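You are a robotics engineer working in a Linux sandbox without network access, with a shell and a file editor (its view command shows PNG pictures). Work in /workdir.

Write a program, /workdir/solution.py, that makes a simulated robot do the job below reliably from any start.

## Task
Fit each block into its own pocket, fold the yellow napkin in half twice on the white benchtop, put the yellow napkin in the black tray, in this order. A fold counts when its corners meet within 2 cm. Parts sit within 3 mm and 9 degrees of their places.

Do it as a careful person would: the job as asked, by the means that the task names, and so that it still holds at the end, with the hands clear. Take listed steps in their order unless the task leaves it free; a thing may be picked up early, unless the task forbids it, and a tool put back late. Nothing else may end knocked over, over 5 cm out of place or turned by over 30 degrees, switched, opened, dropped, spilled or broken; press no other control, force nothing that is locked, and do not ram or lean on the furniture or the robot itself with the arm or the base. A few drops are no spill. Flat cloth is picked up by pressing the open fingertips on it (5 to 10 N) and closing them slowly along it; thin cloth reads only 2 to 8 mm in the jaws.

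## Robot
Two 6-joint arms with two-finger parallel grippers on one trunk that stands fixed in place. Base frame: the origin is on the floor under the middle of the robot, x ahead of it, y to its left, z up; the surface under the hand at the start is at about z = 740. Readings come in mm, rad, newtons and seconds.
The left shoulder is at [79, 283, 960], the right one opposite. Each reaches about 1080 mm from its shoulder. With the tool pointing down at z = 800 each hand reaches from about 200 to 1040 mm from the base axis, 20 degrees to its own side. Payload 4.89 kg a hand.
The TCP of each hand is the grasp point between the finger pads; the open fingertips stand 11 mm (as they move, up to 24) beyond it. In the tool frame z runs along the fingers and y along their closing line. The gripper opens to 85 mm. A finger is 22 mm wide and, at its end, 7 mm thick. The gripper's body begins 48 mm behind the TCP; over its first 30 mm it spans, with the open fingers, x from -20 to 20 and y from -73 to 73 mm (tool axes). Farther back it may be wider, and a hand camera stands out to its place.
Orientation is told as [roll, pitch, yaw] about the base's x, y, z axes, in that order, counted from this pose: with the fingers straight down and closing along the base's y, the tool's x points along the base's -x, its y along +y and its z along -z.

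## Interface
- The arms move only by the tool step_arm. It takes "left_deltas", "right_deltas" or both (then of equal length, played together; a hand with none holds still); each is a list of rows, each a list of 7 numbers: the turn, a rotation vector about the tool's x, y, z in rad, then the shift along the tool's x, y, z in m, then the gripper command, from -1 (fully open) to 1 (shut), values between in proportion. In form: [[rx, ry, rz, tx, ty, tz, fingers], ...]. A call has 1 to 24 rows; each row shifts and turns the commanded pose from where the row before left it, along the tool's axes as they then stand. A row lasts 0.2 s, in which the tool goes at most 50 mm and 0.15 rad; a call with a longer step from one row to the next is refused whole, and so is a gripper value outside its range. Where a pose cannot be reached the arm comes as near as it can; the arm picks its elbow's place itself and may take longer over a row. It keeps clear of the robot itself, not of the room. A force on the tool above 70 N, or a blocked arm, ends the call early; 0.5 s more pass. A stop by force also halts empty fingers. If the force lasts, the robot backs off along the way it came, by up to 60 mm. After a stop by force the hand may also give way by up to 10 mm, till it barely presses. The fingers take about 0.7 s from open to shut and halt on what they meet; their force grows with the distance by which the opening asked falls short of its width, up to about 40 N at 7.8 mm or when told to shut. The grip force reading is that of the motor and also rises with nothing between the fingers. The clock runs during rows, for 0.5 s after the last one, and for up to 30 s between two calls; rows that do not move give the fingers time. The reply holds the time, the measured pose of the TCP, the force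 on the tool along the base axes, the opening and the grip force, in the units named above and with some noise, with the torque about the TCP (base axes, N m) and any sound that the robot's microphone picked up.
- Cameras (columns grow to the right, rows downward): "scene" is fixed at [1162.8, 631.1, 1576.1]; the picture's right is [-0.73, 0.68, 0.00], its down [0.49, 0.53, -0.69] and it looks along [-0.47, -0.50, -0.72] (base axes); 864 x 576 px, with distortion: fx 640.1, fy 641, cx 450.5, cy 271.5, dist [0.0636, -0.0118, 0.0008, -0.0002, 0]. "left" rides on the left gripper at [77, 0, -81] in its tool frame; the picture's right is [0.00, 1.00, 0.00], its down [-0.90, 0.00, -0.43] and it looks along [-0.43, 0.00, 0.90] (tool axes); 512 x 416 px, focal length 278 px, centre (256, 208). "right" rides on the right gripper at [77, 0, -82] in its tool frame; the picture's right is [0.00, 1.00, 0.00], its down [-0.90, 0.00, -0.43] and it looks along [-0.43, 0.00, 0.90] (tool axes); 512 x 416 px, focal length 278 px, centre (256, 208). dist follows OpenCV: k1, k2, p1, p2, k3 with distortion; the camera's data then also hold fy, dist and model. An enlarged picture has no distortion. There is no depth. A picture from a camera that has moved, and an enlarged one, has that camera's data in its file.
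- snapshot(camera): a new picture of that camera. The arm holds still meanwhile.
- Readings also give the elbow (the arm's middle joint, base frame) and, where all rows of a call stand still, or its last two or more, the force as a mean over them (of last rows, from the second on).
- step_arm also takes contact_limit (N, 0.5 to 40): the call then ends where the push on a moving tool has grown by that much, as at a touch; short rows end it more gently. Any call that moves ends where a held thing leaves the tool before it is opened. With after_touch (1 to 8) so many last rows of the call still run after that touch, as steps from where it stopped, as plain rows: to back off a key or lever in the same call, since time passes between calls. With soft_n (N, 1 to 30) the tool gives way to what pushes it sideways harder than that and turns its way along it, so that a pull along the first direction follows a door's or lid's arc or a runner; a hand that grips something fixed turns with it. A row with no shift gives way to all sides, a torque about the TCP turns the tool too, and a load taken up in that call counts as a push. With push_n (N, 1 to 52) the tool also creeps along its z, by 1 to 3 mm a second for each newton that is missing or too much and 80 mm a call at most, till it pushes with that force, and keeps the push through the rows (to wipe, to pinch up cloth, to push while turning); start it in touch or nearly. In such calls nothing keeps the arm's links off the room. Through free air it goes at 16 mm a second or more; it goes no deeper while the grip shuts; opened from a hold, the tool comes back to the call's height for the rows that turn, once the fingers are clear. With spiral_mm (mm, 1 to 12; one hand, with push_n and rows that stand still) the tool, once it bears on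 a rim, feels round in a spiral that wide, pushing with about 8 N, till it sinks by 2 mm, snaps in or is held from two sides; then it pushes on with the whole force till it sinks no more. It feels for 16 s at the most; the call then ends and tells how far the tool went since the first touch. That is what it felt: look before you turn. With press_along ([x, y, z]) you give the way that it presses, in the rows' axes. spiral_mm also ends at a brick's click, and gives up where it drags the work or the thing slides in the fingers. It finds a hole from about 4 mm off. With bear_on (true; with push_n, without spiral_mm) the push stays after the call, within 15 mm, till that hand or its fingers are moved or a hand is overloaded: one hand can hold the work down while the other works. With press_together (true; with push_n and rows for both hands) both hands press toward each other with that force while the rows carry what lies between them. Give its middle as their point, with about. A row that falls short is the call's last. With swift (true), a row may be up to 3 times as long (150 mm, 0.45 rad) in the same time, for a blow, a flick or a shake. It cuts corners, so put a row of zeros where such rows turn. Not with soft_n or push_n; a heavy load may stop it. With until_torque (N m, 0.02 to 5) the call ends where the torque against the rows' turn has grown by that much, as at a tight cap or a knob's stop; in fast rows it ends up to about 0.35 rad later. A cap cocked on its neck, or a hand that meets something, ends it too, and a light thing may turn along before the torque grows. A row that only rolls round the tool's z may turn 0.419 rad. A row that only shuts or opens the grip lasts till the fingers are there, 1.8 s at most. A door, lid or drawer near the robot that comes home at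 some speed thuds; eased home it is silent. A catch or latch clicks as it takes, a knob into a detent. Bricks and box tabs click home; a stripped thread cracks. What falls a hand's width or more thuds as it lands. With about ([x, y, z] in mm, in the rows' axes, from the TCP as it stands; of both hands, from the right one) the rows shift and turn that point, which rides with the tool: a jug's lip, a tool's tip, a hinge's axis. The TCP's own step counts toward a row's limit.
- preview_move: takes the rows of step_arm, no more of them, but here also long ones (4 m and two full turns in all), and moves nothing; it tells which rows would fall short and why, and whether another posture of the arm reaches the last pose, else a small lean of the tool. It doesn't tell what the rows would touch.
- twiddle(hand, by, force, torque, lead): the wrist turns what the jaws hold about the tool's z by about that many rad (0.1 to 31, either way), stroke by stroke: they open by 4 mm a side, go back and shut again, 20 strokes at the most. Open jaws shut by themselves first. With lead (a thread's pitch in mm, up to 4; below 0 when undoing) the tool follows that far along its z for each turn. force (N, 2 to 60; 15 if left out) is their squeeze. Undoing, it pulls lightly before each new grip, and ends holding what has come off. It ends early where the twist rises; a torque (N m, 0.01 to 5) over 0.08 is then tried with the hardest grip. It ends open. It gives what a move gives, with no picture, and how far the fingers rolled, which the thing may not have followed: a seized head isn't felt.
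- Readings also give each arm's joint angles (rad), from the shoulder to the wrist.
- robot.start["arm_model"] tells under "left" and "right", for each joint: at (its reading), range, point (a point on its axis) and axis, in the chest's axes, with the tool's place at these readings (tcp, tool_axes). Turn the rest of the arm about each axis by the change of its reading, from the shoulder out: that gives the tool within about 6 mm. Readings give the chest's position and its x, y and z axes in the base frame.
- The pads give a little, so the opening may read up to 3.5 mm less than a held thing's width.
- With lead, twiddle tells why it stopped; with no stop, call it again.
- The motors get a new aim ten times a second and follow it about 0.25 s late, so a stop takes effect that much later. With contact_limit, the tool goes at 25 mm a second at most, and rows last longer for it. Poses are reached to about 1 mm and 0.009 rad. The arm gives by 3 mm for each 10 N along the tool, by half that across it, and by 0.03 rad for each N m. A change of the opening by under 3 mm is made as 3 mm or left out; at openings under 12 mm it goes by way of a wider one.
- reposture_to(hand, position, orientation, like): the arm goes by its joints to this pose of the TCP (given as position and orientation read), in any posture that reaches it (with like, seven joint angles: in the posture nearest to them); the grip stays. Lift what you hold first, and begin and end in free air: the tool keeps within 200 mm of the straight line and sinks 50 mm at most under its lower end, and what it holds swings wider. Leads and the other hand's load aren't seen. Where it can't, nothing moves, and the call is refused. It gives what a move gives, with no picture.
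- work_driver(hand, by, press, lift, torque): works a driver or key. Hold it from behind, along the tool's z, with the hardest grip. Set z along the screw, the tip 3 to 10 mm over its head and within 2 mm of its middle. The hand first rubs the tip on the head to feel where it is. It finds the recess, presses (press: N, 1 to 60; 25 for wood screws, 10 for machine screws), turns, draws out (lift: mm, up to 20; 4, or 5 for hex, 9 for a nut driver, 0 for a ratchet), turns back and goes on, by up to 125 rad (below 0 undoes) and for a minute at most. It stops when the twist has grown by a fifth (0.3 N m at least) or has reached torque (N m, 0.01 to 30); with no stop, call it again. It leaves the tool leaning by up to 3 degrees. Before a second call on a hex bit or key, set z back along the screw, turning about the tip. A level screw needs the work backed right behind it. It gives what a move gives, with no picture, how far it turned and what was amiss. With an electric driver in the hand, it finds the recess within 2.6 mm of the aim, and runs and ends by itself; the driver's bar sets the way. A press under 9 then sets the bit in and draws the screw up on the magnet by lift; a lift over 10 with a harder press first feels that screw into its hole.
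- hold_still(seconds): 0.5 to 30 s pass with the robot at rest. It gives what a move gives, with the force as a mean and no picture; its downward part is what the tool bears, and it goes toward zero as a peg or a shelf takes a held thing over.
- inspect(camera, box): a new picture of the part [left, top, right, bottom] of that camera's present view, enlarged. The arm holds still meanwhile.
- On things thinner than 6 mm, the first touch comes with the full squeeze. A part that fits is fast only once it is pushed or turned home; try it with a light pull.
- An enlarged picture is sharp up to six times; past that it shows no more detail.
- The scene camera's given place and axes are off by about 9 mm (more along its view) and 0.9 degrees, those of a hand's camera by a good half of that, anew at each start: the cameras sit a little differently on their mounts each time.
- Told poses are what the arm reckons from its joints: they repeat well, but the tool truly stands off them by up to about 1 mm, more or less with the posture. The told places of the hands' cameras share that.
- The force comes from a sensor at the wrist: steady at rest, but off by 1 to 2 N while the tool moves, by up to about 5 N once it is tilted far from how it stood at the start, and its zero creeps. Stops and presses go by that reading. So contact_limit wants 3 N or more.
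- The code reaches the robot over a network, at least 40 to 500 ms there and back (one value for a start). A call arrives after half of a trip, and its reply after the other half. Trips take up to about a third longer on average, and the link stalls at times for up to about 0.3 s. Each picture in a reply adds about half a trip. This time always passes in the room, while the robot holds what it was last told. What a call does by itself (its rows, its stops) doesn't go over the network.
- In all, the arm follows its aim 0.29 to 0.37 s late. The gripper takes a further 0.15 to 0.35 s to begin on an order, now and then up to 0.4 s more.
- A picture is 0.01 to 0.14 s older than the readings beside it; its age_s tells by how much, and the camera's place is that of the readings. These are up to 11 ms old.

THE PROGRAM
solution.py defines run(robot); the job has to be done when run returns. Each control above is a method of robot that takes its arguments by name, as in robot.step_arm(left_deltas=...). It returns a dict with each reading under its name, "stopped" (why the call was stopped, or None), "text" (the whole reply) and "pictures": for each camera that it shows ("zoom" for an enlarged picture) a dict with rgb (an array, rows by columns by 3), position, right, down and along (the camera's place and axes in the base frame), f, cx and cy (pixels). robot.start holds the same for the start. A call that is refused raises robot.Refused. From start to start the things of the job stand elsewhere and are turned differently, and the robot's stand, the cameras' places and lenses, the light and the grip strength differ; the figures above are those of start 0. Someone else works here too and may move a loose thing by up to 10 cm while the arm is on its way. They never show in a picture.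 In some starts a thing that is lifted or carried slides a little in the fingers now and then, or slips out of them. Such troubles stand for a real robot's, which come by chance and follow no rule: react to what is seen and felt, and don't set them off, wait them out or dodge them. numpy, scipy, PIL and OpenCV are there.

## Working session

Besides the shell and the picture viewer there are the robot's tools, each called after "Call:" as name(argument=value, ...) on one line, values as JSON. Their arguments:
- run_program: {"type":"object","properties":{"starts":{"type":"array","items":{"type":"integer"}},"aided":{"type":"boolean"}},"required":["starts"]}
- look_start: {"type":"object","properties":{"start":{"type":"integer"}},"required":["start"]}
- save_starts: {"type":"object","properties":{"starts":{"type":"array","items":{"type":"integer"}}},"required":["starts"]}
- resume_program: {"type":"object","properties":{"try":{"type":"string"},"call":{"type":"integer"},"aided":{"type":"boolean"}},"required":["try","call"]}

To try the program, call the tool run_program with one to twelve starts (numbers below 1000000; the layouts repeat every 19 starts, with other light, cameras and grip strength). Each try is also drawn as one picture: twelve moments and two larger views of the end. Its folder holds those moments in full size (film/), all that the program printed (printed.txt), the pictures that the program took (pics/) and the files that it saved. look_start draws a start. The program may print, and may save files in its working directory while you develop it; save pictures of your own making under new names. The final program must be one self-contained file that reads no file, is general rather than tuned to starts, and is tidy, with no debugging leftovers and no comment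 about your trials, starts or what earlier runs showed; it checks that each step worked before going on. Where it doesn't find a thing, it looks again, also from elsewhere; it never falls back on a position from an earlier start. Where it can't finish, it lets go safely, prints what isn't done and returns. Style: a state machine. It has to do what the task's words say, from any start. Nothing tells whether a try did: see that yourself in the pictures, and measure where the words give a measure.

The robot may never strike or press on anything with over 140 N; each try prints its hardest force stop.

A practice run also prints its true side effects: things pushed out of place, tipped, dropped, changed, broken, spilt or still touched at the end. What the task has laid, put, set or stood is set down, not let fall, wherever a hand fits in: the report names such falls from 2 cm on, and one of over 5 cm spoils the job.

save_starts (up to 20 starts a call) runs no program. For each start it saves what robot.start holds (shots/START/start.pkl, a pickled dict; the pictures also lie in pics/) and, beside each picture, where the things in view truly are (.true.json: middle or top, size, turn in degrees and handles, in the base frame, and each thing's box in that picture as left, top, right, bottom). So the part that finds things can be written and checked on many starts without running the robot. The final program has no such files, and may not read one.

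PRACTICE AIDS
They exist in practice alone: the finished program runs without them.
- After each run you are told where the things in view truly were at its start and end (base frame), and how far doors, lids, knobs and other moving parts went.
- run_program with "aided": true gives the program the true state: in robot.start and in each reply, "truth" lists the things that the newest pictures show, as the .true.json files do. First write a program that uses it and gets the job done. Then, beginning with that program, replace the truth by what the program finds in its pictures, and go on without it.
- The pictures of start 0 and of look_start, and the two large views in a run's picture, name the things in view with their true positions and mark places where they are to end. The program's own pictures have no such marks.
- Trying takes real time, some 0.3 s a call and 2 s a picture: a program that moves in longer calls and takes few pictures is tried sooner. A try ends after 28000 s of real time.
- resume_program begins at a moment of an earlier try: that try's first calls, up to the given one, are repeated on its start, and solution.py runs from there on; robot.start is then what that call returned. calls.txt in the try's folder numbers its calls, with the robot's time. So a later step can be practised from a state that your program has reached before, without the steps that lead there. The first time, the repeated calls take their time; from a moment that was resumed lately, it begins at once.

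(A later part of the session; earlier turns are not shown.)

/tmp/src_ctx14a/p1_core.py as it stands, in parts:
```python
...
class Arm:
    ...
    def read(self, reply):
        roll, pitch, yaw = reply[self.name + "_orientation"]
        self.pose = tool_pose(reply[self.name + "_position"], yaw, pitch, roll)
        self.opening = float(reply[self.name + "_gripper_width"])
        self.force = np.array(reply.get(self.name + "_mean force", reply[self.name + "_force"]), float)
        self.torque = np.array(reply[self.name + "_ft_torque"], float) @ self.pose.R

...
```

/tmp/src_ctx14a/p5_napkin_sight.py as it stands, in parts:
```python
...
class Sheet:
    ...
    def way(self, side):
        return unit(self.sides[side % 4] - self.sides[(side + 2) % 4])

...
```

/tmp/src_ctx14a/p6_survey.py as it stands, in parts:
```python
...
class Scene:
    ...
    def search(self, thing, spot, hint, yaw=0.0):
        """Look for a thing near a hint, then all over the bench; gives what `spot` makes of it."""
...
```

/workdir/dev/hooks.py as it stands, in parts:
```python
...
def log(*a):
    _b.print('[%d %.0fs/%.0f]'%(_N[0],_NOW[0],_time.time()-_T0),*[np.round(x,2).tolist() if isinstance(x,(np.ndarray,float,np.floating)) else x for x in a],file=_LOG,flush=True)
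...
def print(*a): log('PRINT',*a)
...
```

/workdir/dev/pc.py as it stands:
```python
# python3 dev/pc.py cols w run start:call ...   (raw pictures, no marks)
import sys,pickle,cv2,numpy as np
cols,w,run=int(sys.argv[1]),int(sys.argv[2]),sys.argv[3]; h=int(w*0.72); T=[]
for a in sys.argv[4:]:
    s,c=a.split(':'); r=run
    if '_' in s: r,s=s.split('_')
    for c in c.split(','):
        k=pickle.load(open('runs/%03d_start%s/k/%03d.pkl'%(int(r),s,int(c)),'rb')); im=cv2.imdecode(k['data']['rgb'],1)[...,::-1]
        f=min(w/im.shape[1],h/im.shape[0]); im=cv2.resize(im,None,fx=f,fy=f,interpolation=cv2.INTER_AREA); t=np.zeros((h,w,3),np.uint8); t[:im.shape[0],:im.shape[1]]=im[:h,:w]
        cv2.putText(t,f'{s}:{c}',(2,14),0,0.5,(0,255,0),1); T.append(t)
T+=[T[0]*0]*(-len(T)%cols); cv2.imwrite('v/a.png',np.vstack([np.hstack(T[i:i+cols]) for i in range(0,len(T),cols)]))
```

```bash
cd /workdir && grep -B6 "^\[691.*PRINT" runs/091_start140/log.txt | cut -c1-420; grep -B5 "^\[509.*PRINT" runs/091_start135/log.txt | cut -c1-420;  grep -B14 "^\[41[4-9].*PRINT\|^\[42.*PRINT" runs/091_start139/log.txt | cut -c1-420
```

```text
[687 1454s/2716]   preview_move 15  l p[635.5, -112.8, 1139.2] a[-1.567, -0.024, 0.04] f[-0.8, 0.5, 1.3] t-0.09 w85.3 r p[380.4, -540.6, 1048.4] a[0.0, -0.005, 0.002] f[0.5, 0.1, 0.5] t-0.02 w0.0 right hand would fall short: row 6, 7, 8, 9, 10, 11, 12 (row 6: joint 6 at its end (1 is at the shoulder); short by 5.0 mm and 0.035 rad; another posture of the arm reaches the last pose)
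[688 1462s/2721]   step_arm 24  l p[516.2, 143.3, 863.6] a[0.131, -0.002, -0.005] f[-0.2, -0.6, 1.0] t-0.09 w38.0 r p[771.7, -224.6, 865.6] a[-2.977, -0.009, -0.005] f[-0.1, -0.3, 1.0] t-0.01 w38.0 right hand out of reach, approached as far as the arm can: row 23 (row 23: joint 6 at its end (1 is at the shoulder); short by 5.0 mm and 0.035 rad)
[689 1467s/2726]   step_arm 24  l p[516.0, -56.4, 863.8] a[0.131, -0.002, -0.005] f[0.0, 0.6, 0.5] t0.10 w38.0 r p[768.5, -140.0, 866.3] a[-0.325, 0.004, 0.003] f[0.3, -0.2, 0.5] t0.03 w38.0
[690 1473s/2730]   step_arm 24  l p[516.0, -56.5, 863.8] a[0.129, -0.002, -0.005] f[-0.1, 0.7, 0.5] t0.12 w38.0 r p[765.7, -33.6, 866.6] a[3.027, -0.0, -0.002] f[0.1, -0.3, 0.7] t0.03 w38.0
[691 1474s/2731]   step_arm 2  l p[516.0, -56.5, 863.8] a[0.131, -0.002, -0.005] f[0.2, 0.7, 0.5] t0.10 w38.0 r p[764.6, -24.3, 866.1] a[-2.976, -0.002, -0.002] f[-0.1, -0.4, 0.8] t0.03 w38.0
[691 1474s/2731] PINCHED [38.0, 38.0]
[691 1474s/2731] PRINT SPREAD: the left hand ended 32 mm short (out of reach)
[506 1005s/1669] PINCH line 1.66 cost 0.00 ('l', [530.0, -29.0], [0.0, -0.0], 'corner at 32') ('r', [761.0, -9.0], [3.14, -0.0], 'corner at 37')
[507 1005s/1670]   preview_move 15  l p[659.3, -74.2, 1139.9] a[-1.573, 0.003, 0.002] f[-1.0, 0.7, 0.2] t-0.06 w85.2 r p[380.3, -539.4, 1050.7] a[-0.002, -0.002, -0.002] f[0.4, 0.1, 0.4] t-0.08 w24.5 right hand would fall short: row 6, 7, 8, 9, 10, 11, 12 (row 6: joint 6 at its end (1 is at the shoulder); short by 9.0 mm and 0.07 rad; another posture of the arm reaches the last pose)
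[508 1013s/1673]   step_arm 24  l p[533.7, 160.4, 876.0] a[0.023, 0.002, -0.007] f[0.1, 0.5, 0.1] t0.08 w38.4 r p[744.5, -222.6, 872.3] a[3.091, -0.009, 0.0] f[0.1, -0.1, 1.0] t0.05 w38.4
[509 1014s/1674]   step_arm 12  l p[528.9, 170.1, 864.0] a[0.086, 0.002, -0.007] f[0.4, -0.1, 0.2] t-0.00 w38.4 r p[753.4, -213.7, 867.4] a[-3.124, -0.007, 0.0] f[-0.6, -0.1, 0.5] t0.04 w38.4 right hand out of reach, approached as far as the arm can: row 1 (row 1: joint 6 at its end (1 is at the shoulder); short by 9.0 mm and 0.07 rad)
[509 1014s/1674] PINCHED [38.4, 38.4]
[509 1014s/1674] PRINT SPREAD: the left hand ended 202 mm short (out of reach)
[407 766s/1321]   step_arm 24  l p[688.6, -54.9, 1127.9] a[-1.436, -0.009, 0.042] f[-0.7, -0.3, -0.6] t-0.11 w84.8
[408 768s/1323]   step_arm 3  l p[691.6, -48.6, 1138.1] a[-1.574, -0.025, 0.044] f[-0.5, -0.4, -0.7] t-0.07 w84.8
[409 768s/1323]   pic left look_at_napkin
[410 770s/1325]   step_arm 5  l p[708.3, -2.9, 1170.5] a[-1.574, -0.017, 0.044] f[-0.6, -0.3, -0.7] t-0.08 w84.8
[411 770s/1325]   pic left look_at_napkin
[412 770s/1326]   pic left look_at_napkin
[412 770s/1326] NAP look_at_napkin [[569, 94, 741], [615, -235, 741], [856, -212, 743], [808, 109, 742]] open 0.83 top 759.0
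[412 770s/1326] CLOTH area 0.79 sides [326, 277, 322, 281] misfit 15 hems [(332, 2), (280, 2), (280, 2), (135, 1)]
[412 770s/1326] LACKS [[4, 1, 3, 1, 0], [3, 2, 1, 1, 3], [3, 3, 4, 4, 0], [-6, -7, -6, -7, 25]] [False, True, False, False]
[412 770s/1326] SLACK [[4, 60, 0, 54], [-7, 7]]
[412 770s/1326] STATE smooth 
[412 770s/1327] TUG by 66 r ('l', [621.0, -207.0], [0.0, -0.2]) ('r', [867.0, -182.0], [6.28, -0.2])
[413 770s/1328]   preview_move 9  l p[708.3, -2.9, 1170.5] a[-1.574, -0.017, 0.044] f[-0.6, -0.3, -0.7] t-0.08 w84.8 r p[380.5, -539.8, 1050.5] a[0.004, -0.004, -0.004] f[-0.1, 0.5, 0.9] t0.10 w0.0 every row is in reach
[414 775s/1331]   step_arm 16  l p[637.9, -164.9, 927.7] a[-0.237, -0.159, 0.012] f[0.2, -0.1, -0.6] t-0.05 w0.0 r p[761.6, -256.4, 902.2] a[0.082, -0.147, -0.004] f[-0.3, 0.3, 0.4] t0.04 w0.0 left hand out of reach, approached as far as the arm can: row 14 (row 14: the arm would meet the other arm; short by 19.0 mm and 0.087 rad) right hand out of reach, approached as far as the arm can: row 14 (row 14: the arm woul
[414 775s/1331] PRINT SMOOTH: the left hand ended 104 mm short (stopped in row 14 (left hand): the arm was blocked (arm near the other arm); the commanded pose is now the measured one)
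```

```bash
cd /workdir && for s in 134 138 145 141; do echo == $s; grep -E "STATE (spread|smooth|shake|iron|fold_once)|CLOTH|SLACK|TUG|TAUT|PINCH line|NAP look" runs/091_start$s/log.txt | sed -E "s/hems \[(.{0,40}).*/hems \1/; s/\] open.*/]/" | grep -v "STATE smooth" | cut -c1-170 | head -75; done | sed -E 's/^\[([0-9]+) [0-9]+s\/([0-9]+)\]/\1 \2/' | head -170
```

```text
== 134
185 322 NAP look_at_napkin [[690, 20, 741], [682, -73, 741], [812, -150, 744], [762, 49, 743]]
185 322 CLOTH area 0.25 sides [245, 191, 234, 134] misfit 63 hems (115, 1), (62, 1)]
185 322 STATE spread 
185 323 PINCH line 0.90 cost 0.72 ('l', [766.0, 21.0], [0.0, -0.52], 'corner at 28') ('r', [852.0, -48.0], [3.14, -0.0], 'corner at 110')
204 451 TAUT 120.47
214 518 NAP look_at_napkin [[449, 77, 741], [442, 17, 741], [665, -140, 741], [737, 53, 743]]
214 518 CLOTH area 0.44 sides [290, 184, 283, 180] misfit 20 hems (285, 2), (140, 1), (97, 0), (75, 1)]
214 519 STATE spread 
214 519 PINCH line 1.50 cost 0.00 ('l', [474.0, 58.0], [0.0, -0.0], 'corner at 31') ('r', [714.0, 40.0], [3.14, -0.0], 'corner at 26')
231 624 TAUT 252.98
241 680 NAP look_at_napkin [[690, 125, 756], [448, 118, 741], [454, -218, 742], [696, -174, 771]]
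241 680 CLOTH area 0.78 sides [330, 276, 320, 285] misfit 16 hems (337, 2), (285, 2), (207, 0), (202, 1)]
241 680 SLACK [[3, 57, 27, 51], [11, -11]]
241 682 TUG by 63 r ('l', [467.0, -196.0], [0.0, -0.0]) ('r', [716.0, -179.0], [6.28, 0.0])
256 725 NAP look_at_napkin [[689, 119, 756], [450, 111, 741], [461, -221, 742], [688, -185, 755]]
256 725 CLOTH area 0.76 sides [331, 281, 300, 281] misfit 5 hems (330, 2), (285, 2), (257, 0), (150, 1)]
256 725 STATE spread 
256 726 PINCH line -0.00 cost 0.00 ('l', [694.0, 96.0], [0.0, -0.0], 'corner at 24') ('r', [693.0, -163.0], [3.14, -0.0], 'corner at 22')
270 806 TAUT 280.4
282 855 NAP look_at_napkin [[709, 142, 765], [529, 62, 741], [423, -92, 744], [669, -162, 769]]
282 855 CLOTH area 0.64 sides [288, 326, 266, 240] misfit 18 hems (265, 1), (202, 0), (192, 1), (105, 0)]
282 855 STATE spread 
282 856 PINCH line -0.34 cost 0.00 ('l', [510.0, 115.0], [0.0, -0.0], 'corner at 56') ('r', [443.0, -75.0], [3.14, -0.0], 'corner at 26')
294 930 TAUT 208.05
306 990 NAP look_at_napkin [[470, 109, 741], [701, 155, 742], [699, -141, 744], [448, -122, 741]]
306 990 CLOTH area 0.66 sides [287, 297, 272, 267] misfit 28 hems (282, 2), (280, 2), (100, 1), (57, 0)]
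306 990 STATE spread 
306 991 PINCH line -0.09 cost 0.00 ('l', [489.0, 129.0], [0.0, -0.0], 'corner at 28') ('r', [469.0, -101.0], [3.14, -0.0], 'corner at 30')
319 1076 TAUT 240.38
331 1129 NAP look_at_napkin [[706, 72, 742], [472, 178, 741], [457, -157, 741], [706, -159, 742]]
331 1129 CLOTH area 0.75 sides [285, 298, 274, 335] misfit 18 hems (337, 2), (275, 2), (142, 1), (72, 0)]
331 1129 SLACK [[51, 46, 66, 3], [20, -20]]
331 1131 TUG by 72 r ('l', [484.0, 156.0], [0.0, -0.0]) ('r', [722.0, 120.0], [3.14, -0.0])
346 1181 NAP look_at_napkin [[716, 74, 741], [479, 182, 741], [463, -144, 741], [709, -158, 742]]
346 1181 CLOTH area 0.75 sides [281, 280, 286, 337] misfit 12 hems (322, 2), (270, 2), (117, 1), (117, 1)]
346 1181 STATE spread 
346 1181 PINCH line -0.05 cost 0.00 ('l', [511.0, 155.0], [0.0, -0.0], 'corner at 42') ('r', [498.0, -124.0], [3.14, -0.0], 'corner at 40')
359 1247 TAUT 299.61
371 1290 NAP look_at_napkin [[746, 147, 741], [487, 147, 748], [490, -184, 746], [750, -185, 752]]
371 1290 CLOTH area 0.75 sides [333, 265, 325, 262] misfit 7 hems (342, 2), (335, 2), (257, 2), (250, 2)]
371 1290 SLACK [[-4, 74, 4, 72], [-2, 2]]
371 1291 TUG by 80 r ('l', [503.0, -165.0], [0.0, -0.0]) ('r', [736.0, -165.0], [3.14, -0.0])
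385 1338 NAP look_at_napkin [[759, 145, 741], [497, 136, 748], [502, -186, 745], [765, -189, 746]]
385 1338 CLOTH area 0.75 sides [327, 270, 326, 259] misfit 9 hems (330, 2), (327, 2), (267, 2), (252, 2)]
385 1338 STATE spread 
385 1339 PINCH line 0.02 cost 0.00 ('l', [726.0, 117.0], [0.0, -0.0], 'corner at 43') ('r', [731.0, -166.0], [3.14, -0.0], 'corner at 41')
402 1397 NAP look_at_napkin [[755, 143, 741], [508, 136, 748], [521, -195, 746], [776, -180, 741]]
402 1397 CLOTH area 0.72 sides [337, 255, 321, 248] misfit 5 hems (337, 2), (250, 2), (242, 2), (195, 0)]
402 1397 SLACK [[-4, 77, 8, 84], [2, -2]]
402 1399 TUG by 90 l ('l', [746.0, 119.0], [0.0, -0.0]) ('r', [524.0, 118.0], [3.14, -0.0])
416 1447 NAP look_at_napkin [[775, 143, 741], [510, 137, 747], [521, -193, 746], [777, -184, 741]]
416 1447 CLOTH area 0.74 sides [335, 255, 324, 263] misfit 7 hems (332, 2), (302, 1), (262, 2), (245, 2)]
416 1447 STATE spread 
416 1447 PINCH line -0.03 cost 0.00 ('l', [742.0, 116.0], [0.0, -0.0], 'corner at 43') ('r', [734.0, -165.0], [3.14, -0.0], 'corner at 47')
425 1512 TAUT 301.83
437 1551 NAP look_at_napkin [[719, 146, 745], [453, 124, 741], [476, -209, 741], [743, -183, 742]]
437 1551 CLOTH area 0.78 sides [335, 270, 324, 272] misfit 11 hems (332, 2), (265, 2), (227, 1), (50, 1)]
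437 1551 SLACK [[1, 63, 3, 67], [2, -2]]
437 1553 TUG by 74 l ('l', [707.0, 113.0], [0.0, -0.0]) ('r', [469.0, 104.0], [3.14, -0.0])
451 1594 NAP look_at_napkin [[762, 147, 741], [457, 126, 741], [480, -201, 741], [743, -184, 741]]
451 1594 CLOTH area 0.82 sides [328, 265, 330, 320] misfit 15 hems (325, 2), (302, 2), (227, 1)]
451 1594 SLACK [[7, 66, 10, 26], [31, -31]]
451 1595 TUG by 72 r ('l', [489.0, -183.0], [0.0, -0.0]) ('r', [730.0, -166.0], [6.28, 0.0])
465 1629 NAP look_at_napkin [[759, 152, 741], [457, 126, 741], [481, -201, 742], [812, -178, 748]]
465 1629 CLOTH area 0.92 sides [328, 340, 323, 314] misfit 11 hems (330, 2), (327, 2), (302, 2), (235, 1)]
465 1629 SLACK [[8, 0, 8, 22], [-4, 4]]
465 1631 TUG by 28 l ('l', [757.0, 122.0], [0.0, -0.0]) ('r', [472.0, 104.0], [3.14, -0.0])
479 1678 NAP look_at_napkin [[788, 155, 741], [460, 128, 741], [484, -198, 741], [812, -178, 748]]
479 1678 CLOTH area 0.94 sides [327, 331, 331, 328] misfit 5 hems (330, 2), (325, 2), (325, 2), (325, 2)]
479 1678 SLACK [[8, 2, 3, 2], [5, -5]]
479 1678 STATE iron 
509 1752 CLOTH area 0.94 sides [328, 331, 330, 328] misfit 6 hems (330, 2), (325, 2), (325, 2), (325, 2)]
509 1752 STATE fold_once 
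509 1752 PINCH line 0.06 cost 0.00 ('l', [628.0, 121.0], [0.0, -0.0], 'corner at 164') ('r', [647.0, -176.0], [3.14, -0.0], 'corner at 163')
519 1832 TAUT 307.3
== 138
178 299 NAP look_at_napkin [[509, -72, 741], [464, -155, 741], [586, -299, 741], [590, -95, 742]]
178 299 CLOTH area 0.26 sides [235, 189, 220, 149] misfit 50 hems (127, 1), (122, 1), (75, 1), (72, 1)]
178 299 STATE spread 
178 300 PINCH line -0.04 cost 0.40 ('l', [576.0, -122.0], [0.0, -0.0], 'corner at 30') ('r', [569.0, -293.0], [3.14, -0.2], 'corner at 18')
195 405 TAUT 246.42
205 463 NAP look_at_napkin [[239, 150, 741], [262, -81, 742], [537, -146, 741], [564, 133, 741]]
205 463 CLOTH area 0.7 sides [283, 266, 297, 281] misfit 39 hems (315, 2), (280, 2)]
205 463 STATE spread 
205 464 PINCH line 1.54 cost 0.00 ('l', [263.0, 116.0], [0.0, -0.0], 'corner at 42') ('r', [528.0, 107.0], [3.14, -0.0], 'corner at 44')
216 551 TAUT 308.27
226 599 NAP look_at_napkin [[260, -134, 749], [208, -111, 657], [290, -177, 774], [542, -167, 741]]
226 599 CLOTH area 0.39 sides [373, 194, 331, 188] misfit 102 hems (97, 0), (65, 0)]
226 599 STATE spread 
226 600 PINCH line 1.21 cost 0.72 ('l', [344.0, -64.0], [0.0, -0.0], 'corner at 109') ('r', [452.0, -105.0], [3.14, -0.52], 'corner at 110')
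244 708 TAUT 158.16
256 768 NAP look_at_napkin [[435, 107, 741], [395, 192, 741], [299, -94, 744], [498, -128, 745]]
256 768 CLOTH area 0.54 sides [266, 316, 156, 289] misfit 10 hems (240, 1), (207, 1), (90, 0), (75, 0)]
256 768 STATE spread 
256 768 PINCH line -0.31 cost 0.00 ('l', [415.0, 157.0], [0.0, -0.0], 'corner at 40') ('r', [337.0, -86.0], [3.14, -0.0], 'corner at 38')
268 828 TAUT 282.53
280 873 NAP look_at_napkin [[552, 151, 741], [246, 121, 741], [271, -165, 743], [524, -132, 741]]
280 873 CLOTH area 0.74 sides [315, 267, 319, 296] misfit 23 hems (300, 2), (257, 1), (145, 0), (60, 1)]
280 873 SLACK [[28, 66, 26, 66], [-15, 15]]
280 874 TUG by 72 l ('l', [518.0, -145.0], [0.0, -0.0]) ('r', [278.0, -126.0], [3.14, -0.0])
292 921 NAP look_at_napkin [[583, 148, 741], [265, 136, 743], [270, -177, 747], [599, -147, 741]]
292 921 CLOTH area 0.9 sides [332, 336, 309, 315] misfit 15 hems (320, 2), (297, 2), (257, 1), (200, 1)]
292 921 SLACK [[22, 1, 23, 14], [-1, 1]]
292 923 TUG by 30 l ('l', [562.0, 135.0], [0.0, -0.0]) ('r', [580.0, -148.0], [3.14, -0.0])
306 956 NAP look_at_napkin [[586, 153, 741], [265, 136, 743], [274, -180, 747], [597, -143, 741]]
306 956 CLOTH area 0.9 sides [333, 331, 315, 317] misfit 15 hems (302, 2), (270, 1), (257, 1), (230, 1)]
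306 956 SLACK [[19, 7, 18, 13], [6, -6]]
306 957 TUG by 26 l ('l', [285.0, 123.0], [0.0, -0.0]) ('r', [288.0, -164.0], [3.14, -0.0])
320 993 NAP look_at_napkin [[589, 151, 741], [263, 154, 748], [271, -179, 744], [596, -141, 741]]
320 993 CLOTH area 0.92 sides [341, 328, 312, 322] misfit 6 hems (340, 2), (320, 2), (300, 2), (220, 1)]
320 994 SLACK [[0, 5, 21, 10], [0, 0]]
320 995 TUG by 28 l ('l', [565.0, 141.0], [0.0, -0.0]) ('r', [577.0, -144.0], [3.14, -0.0])
334 1034 NAP look_at_napkin [[591, 157, 741], [263, 154, 748], [274, -177, 744], [597, -138, 741]]
334 1034 CLOTH area 0.92 sides [336, 327, 316, 326] misfit 7 hems (337, 2), (322, 2), (305, 2), (232, 1)]
334 1034 SLACK [[1, 8, 18, 7], [6, -6]]
334 1034 STATE spread 
334 1034 PINCH line 0.03 cost 0.00 ('l', [299.0, 135.0], [0.0, -0.0], 'corner at 41') ('r', [307.0, -153.0], [3.14, -0.0], 'corner at 41')
347 1109 TAUT 296.18
359 1152 NAP look_at_napkin [[554, 160, 741], [286, 164, 750], [289, -164, 745], [540, -154, 741]]
359 1152 CLOTH area 0.75 sides [337, 266, 316, 263] misfit 6 hems (335, 2), (310, 2), (257, 2), (192, 1)]
359 1152 SLACK [[-2, 68, 17, 68], [4, -4]]
359 1154 TUG by 75 l ('l', [538.0, -134.0], [0.0, -0.0]) ('r', [301.0, -147.0], [3.14, -0.0])
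373 1199 NAP look_at_napkin [[581, 165, 741], [318, 128, 754], [306, -173, 741], [609, -148, 741]]
373 1199 CLOTH area 0.77 sides [355, 328, 312, 198] misfit 61 hems (310, 2), (260, 2), (227, 1), (152, 0)]
373 1199 STATE spread 
373 1200 PINCH line 0.16 cost 0.00 ('l', [547.0, 138.0], [0.0, -0.0], 'corner at 44') ('r', [589.0, -126.0], [3.14, -0.0], 'corner at 30')
384 1260 TAUT 277.75
396 1301 NAP look_at_napkin [[539, 159, 741], [261, 172, 741], [251, -162, 742], [514, -159, 750]]
396 1301 CLOTH area 0.76 sides [265, 294, 297, 335] misfit 25 hems (337, 2), (265, 2), (187, 1), (100, 1)]
396 1301 SLACK [[66, 12, 51, 3], [4, -4]]
396 1302 TUG by 72 l ('l', [504.0, -141.0], [0.0, -0.0]) ('r', [263.0, -141.0], [3.14, -0.0])
408 1332 NAP look_at_napkin [[591, 157, 741], [273, 130, 741], [324, -201, 742], [582, -159, 754]]
408 1332 CLOTH area 0.82 sides [335, 269, 318, 317] misfit 6 hems (332, 2), (272, 2), (257, 1), (92, 1)]
408 1332 SLACK [[1, 64, 11, 22], [17, -17]]
408 1334 TUG by 18 r ('l', [567.0, 148.0], [0.0, -0.0]) ('r', [563.0, -147.0], [3.14, -0.0])
422 1364 NAP look_at_napkin [[603, 155, 741], [278, 124, 741], [322, -205, 742], [580, -171, 754]]
422 1364 CLOTH area 0.84 sides [332, 264, 332, 326] misfit 7 hems (332, 2), (320, 2), (267, 2), (100, 1)]
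422 1364 SLACK [[3, 66, 2, 12], [24, -24]]
422 1364 STATE spread 
422 1365 PINCH line 0.13 cost 0.00 ('l', [316.0, 105.0], [0.0, -0.0], 'corner at 42') ('r', [352.0, -177.0], [3.14, -0.0], 'corner at 41')
439 1459 TAUT 290.53
451 1502 NAP look_at_napkin [[551, 168, 741], [247, 105, 741], [295, -166, 743], [547, -160, 749]]
451 1502 CLOTH area 0.77 sides [383, 457, 331, 264] misfit 144 hems (330, 2), (260, 1), (255, 1), (245, 2)]
451 1502 STATE spread 
451 1503 PINCH line 0.01 cost 0.00 ('l', [511.0, 146.0], [0.0, -0.0], 'corner at 45') ('r', [514.0, -141.0], [3.14, -0.0], 'corner at 38')
461 1551 TAUT 295.63
473 1602 NAP look_at_napkin [[536, 162, 741], [253, 167, 741], [252, -168, 742], [516, -161, 750]]
473 1602 CLOTH area 0.78 sides [264, 327, 279, 334] misfit 4 hems (340, 2), (270, 2), (265, 2), (147, 1)]
473 1602 SLACK [[68, 2, 55, 0], [-7, 7]]
473 1603 TUG by 74 l ('l', [504.0, -146.0], [0.0, -0.0]) ('r', [265.0, -148.0], [3.14, -0.0])
487 1648 NAP look_at_napkin [[555, 162, 741], [272, 127, 741], [325, -204, 742], [586, -160, 753]]
== 145
178 278 NAP look_at_napkin [[712, -94, 741], [649, -169, 741], [702, -327, 743], [767, -131, 741]]
178 278 CLOTH area 0.26 sides [241, 166, 195, 165] misfit 55 hems (112, 1), (47, 1)]
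178 278 STATE spread 
178 279 PINCH line 0.45 cost 0.76 ('l', [784.0, -155.0], [0.0, -0.38], 'corner at 29') ('r', [822.0, -234.0], [3.14, -0.38], 'corner at 117')
193 367 TAUT 116.48
203 416 NAP look_at_napkin [[497, 37, 741], [440, 35, 689], [601, -115, 744], [791, 16, 741]]
203 416 CLOTH area 0.32 sides [292, 149, 359, 121] misfit 54 hems (130, 1), (47, 1)]
203 416 STATE spread 
203 416 PINCH line 1.48 cost 0.00 ('l', [508.0, 31.0], [0.0, -0.0], 'corner at 12') ('r', [780.0, 7.0], [3.14, -0.0], 'corner at 14')
220 530 TAUT 338.46
232 590 NAP look_at_napkin [[644, -36, 741], [730, 164, 741], [565, -31, 742], [792, -240, 741]]
232 590 CLOTH area 0.5 sides [318, 393, 265, 272] misfit 145 hems (267, 2), (257, 1), (75, 2), (60, 1)]
232 590 STATE spread 
232 590 PINCH line 0.81 cost 0.00 ('l', [608.0, -22.0], [0.0, -0.0], 'corner at 39') ('r', [802.0, -205.0], [3.14, -0.0], 'corner at 36')
244 660 TAUT 282.3
254 705 NAP look_at_napkin [[782, -245, 741], [804, 84, 744], [529, 94, 741], [523, -210, 741]]
254 705 CLOTH area 0.76 sides [260, 327, 284, 321] misfit 11 hems (327, 2), (277, 2), (215, 1), (177, 0)]
```

```bash
cd /workdir && python3 dev/pc.py 4 480 91 134:241,256,371,385,402,416,437,451 138:359,373,396,408,473,487 145:254 139:412
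```

```text
(no output)
```

View /workdir/v/a.png

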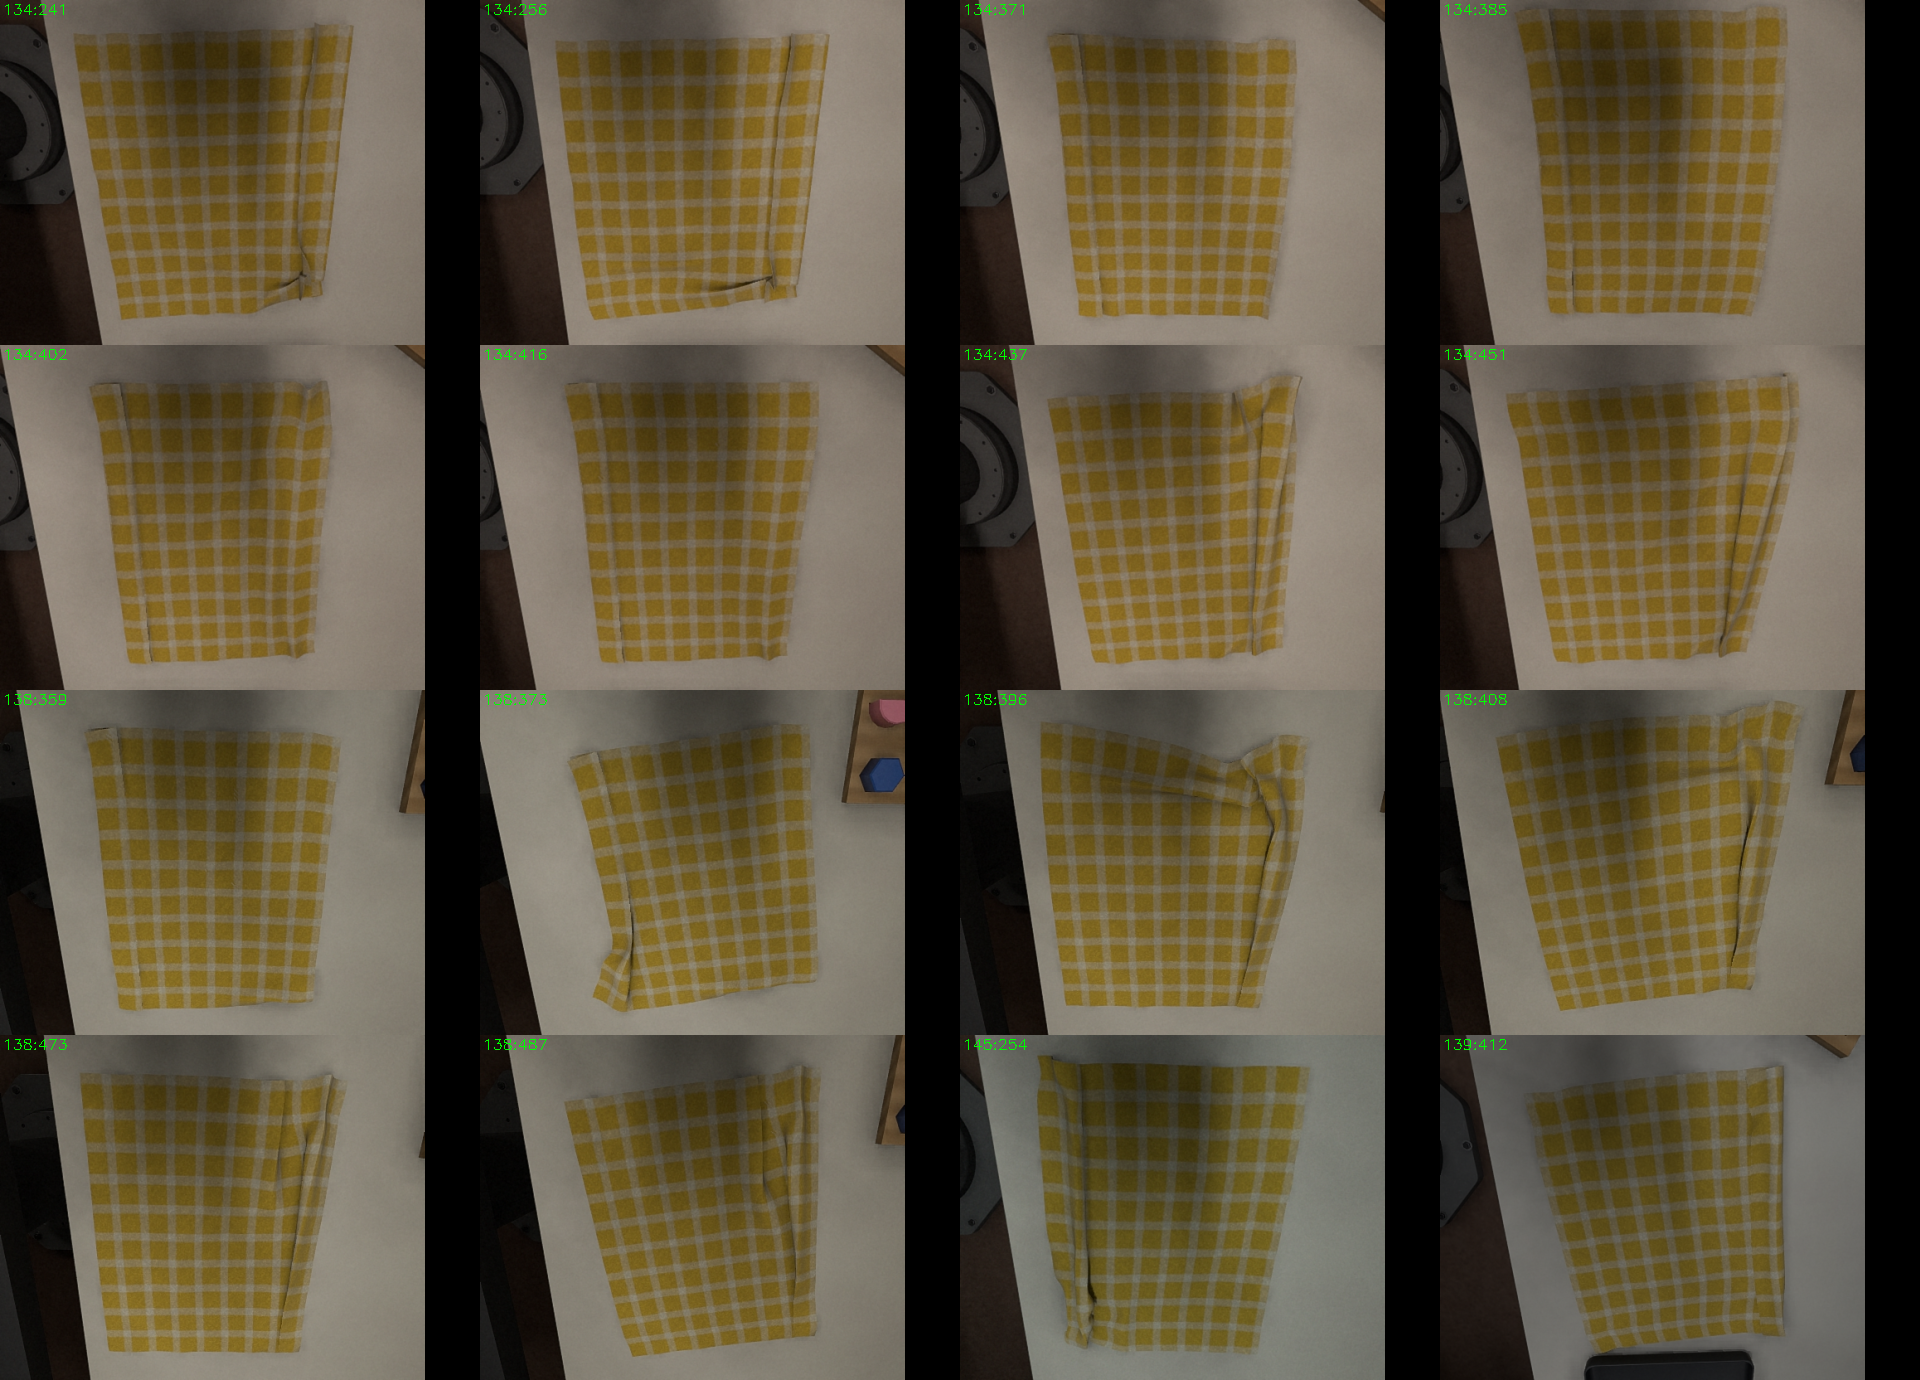

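```bash
cd /workdir; ls runs | sed 's/_start.*//' | uniq -c | tail -22 | tr '\n' ' '
```

```text
      1 069       1 070       1 071       1 072       1 073       1 074      12 075       1 076       1 077       1 078       1 079       1 080      12 081       1 082       1 083       2 084       1 085      12 086       1 088       1 089       1 090      12 091 
```

```bash
cd /workdir && cat > dev/tugs.py <<'E'
import re,glob,sys,numpy as np,ast
rows=[]
for d in sorted(glob.glob('runs/08[16]_start*')+glob.glob('runs/091_start*')):
    L=open(d+'/log.txt').read().split('\n'); hands=None; state=None; area=None; pend=None; n=0; inset=None;last=None
    for l in L:
        m=re.search(r'STATE (\w+)',l)
        if m:
            state=m.group(1)
            if state=='spread': n=0; pend=None; inset=None
        if state=='spread' and 'PINCH line' in l: inset=re.findall(r'corner at (\d+)',l)
        if state=='spread' and 'step_arm' in l:
            p=re.findall(r'[lr] p(\[[^]]*\])',l)
            if len(p)==2: hands=np.mean([ast.literal_eval(x) for x in p],0)[:2]
        m=re.search(r'CLOTH area ([\d.]+)',l)
        if m:
            area=float(m.group(1))
            if pend: rows.append(pend+(area,)); pend=None
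        m=re.search(r"^\[(\d+).*TUG by (\d+) (\w) (.*)",l)
        if m and hands is not None:
            P={a:np.array(ast.literal_eval(b)) for a,b in re.findall(r"\('(\w)', (\[[^]]*\])",m.group(4))}
            pu=P[m.group(3)]; ho=P['l' if m.group(3)=='r' else 'r']; way=(pu-ho)/np.linalg.norm(pu-ho); n+=1
            if int(m.group(2))>45:
                kind='side' if abs(way[1])>0.7 else ('fwd' if abs(pu[0]-hands[0])<abs(ho[0]-hands[0]) else 'back')
                pend=(d[5:8]+d[14:],int(m.group(1)),n,int(m.group(2)),kind,'far' if hands[0]>(pu[0]+ho[0])/2 else 'near',inset,area)
for k in ('fwd','back','side'):
  for s in ('far','near'):
    R=[r for r in rows if r[4]==k and r[5]==s]
    print(k,s,len(R),[ (r[2],r[3],int(round(100*(r[-1]-r[-2])))) for r in R])
E
python3 dev/tugs.py
```

```text
fwd far 107 [(2, 53, 1), (1, 73, 10), (2, 61, 1), (1, 75, 15), (1, 94, -1), (1, 92, 11), (2, 70, 7), (1, 105, 2), (6, 56, 2), (2, 60, 2), (3, 58, 0), (1, 74, 12), (1, 58, 3), (1, 74, 12), (1, 68, 7), (1, 78, 9), (2, 64, 4), (2, 58, -1), (2, 97, 0), (1, 59, 0), (1, 72, 10), (2, 47, 2), (1, 105, -2), (2, 86, 3), (3, 66, 1), (4, 62, -1), (5, 72, 3), (1, 59, 0), (1, 100, 7), (2, 68, 1), (1, 103, 2), (2, 66, 1), (1, 58, -4), (1, 105, 12), (2, 48, 1), (3, 46, 2), (1, 79, 8), (1, 73, 0), (1, 77, 13), (2, 52, 4), (1, 80, 17), (1, 105, 4), (1, 85, 12), (2, 54, 1), (2, 54, 1), (1, 73, 11), (2, 53, 6), (1, 79, 7), (2, 72, 6), (1, 66, 5), (1, 75, 15), (2, 50, 3), (1, 80, 13), (1, 82, 16), (1, 81, 11), (2, 68, 5), (1, 79, 8), (2, 58, 2), (1, 56, 0), (1, 49, 9), (1, 59, 0), (1, 69, 13), (1, 56, 0), (1, 74, 7), (1, 89, 4), (1, 66, 8), (1, 75, 8), (2, 53, 1), (1, 58, 5), (1, 87, 13), (1, 83, 8), (2, 76, 5), (1, 74, 13), (1, 63, -2), (1, 72, 0), (1, 90, 2), (1, 74, 4), (2, 72, 10), (1, 54,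 8), (1, 76, 7), (2, 74, 4), (1, 56, 5), (1, 72, 12), (1, 77, 7), (1, 72, 6), (1, 74, 1), (2, 66, 8), (1, 78, 3), (2, 55, 0), (1, 105, 6), (2, 66, 0), (1, 78, 13), (1, 89, 2), (2, 53, 7), (1, 76, 9), (1, 60, 1), (1, 62, 2), (2, 52, -2), (1, 68, 8), (1, 105, 10), (1, 48, 2), (2, 98, 0), (1, 78, 8), (2, 73, 6), (1, 81, 10), (2, 62, 5), (1, 69, 10)]
fwd near 12 [(2, 46, 5), (1, 48, 6), (2, 46, 7), (2, 59, 7), (2, 74, 9), (2, 47, 5), (2, 49, 6), (1, 83, 11), (2, 49, 8), (2, 50, 5), (1, 71, 5), (2, 53, 8)]
back far 0 []
back near 48 [(1, 75, 2), (1, 76, 16), (1, 60, 8), (2, 56, 0), (1, 78, 0), (1, 66, 12), (1, 57, 4), (3, 98, 10), (1, 69, 13), (1, 59, 4), (2, 54, 7), (1, 78, 10), (1, 73, 12), (1, 84, 5), (1, 83, 13), (1, 63, 9), (1, 74, 5), (1, 98, 8), (1, 79, 0), (1, 66, 2), (1, 80, 1), (1, 104, 18), (1, 85, 0), (1, 98, 18), (1, 74, 0), (1, 79, 3), (1, 72, 2), (1, 80, 16), (1, 85, 1), (1, 70, 12), (1, 76, 7), (1, 80, 0), (1, 80, 0), (1, 71, 0), (1, 80, 0), (2, 52, 4), (1, 84, 10), (1, 69, 3), (1, 72, 16), (1, 75, 2), (1, 75, 10), (1, 76, 1), (1, 74, 8), (1, 82, 7), (2, 60, -1), (1, 67, 4), (2, 59, 1), (1, 63, 8)]
side far 20 [(1, 50, 1), (2, 86, 2), (1, 61, 0), (1, 72, 0), (1, 103, 0), (1, 95, 0), (2, 100, 1), (3, 76, 1), (1, 59, 0), (1, 62, 0), (1, 64, 0), (1, 59, 4), (1, 88, 2), (1, 92, 1), (1, 90, 1), (1, 91, 0), (1, 93, 2), (1, 77, 2), (1, 79, 0), (1, 76, 4)]
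side near 9 [(3, 47, 8), (1, 103, 5), (2, 46, 9), (1, 52, 4), (2, 81, 1), (2, 47, 0), (2, 52, 0), (1, 52, 4), (2, 56, 4)]
```

Call:
save_starts(starts=[136,146,133])

```text
shots/136: start.pkl, pics/000_scene.true.json, pics/000_right.true.json, pics/000_left.true.json
shots/146: start.pkl, pics/000_scene.true.json, pics/000_right.true.json, pics/000_left.true.json
shots/133: start.pkl, pics/000_scene.true.json, pics/000_right.true.json, pics/000_left.true.json
```

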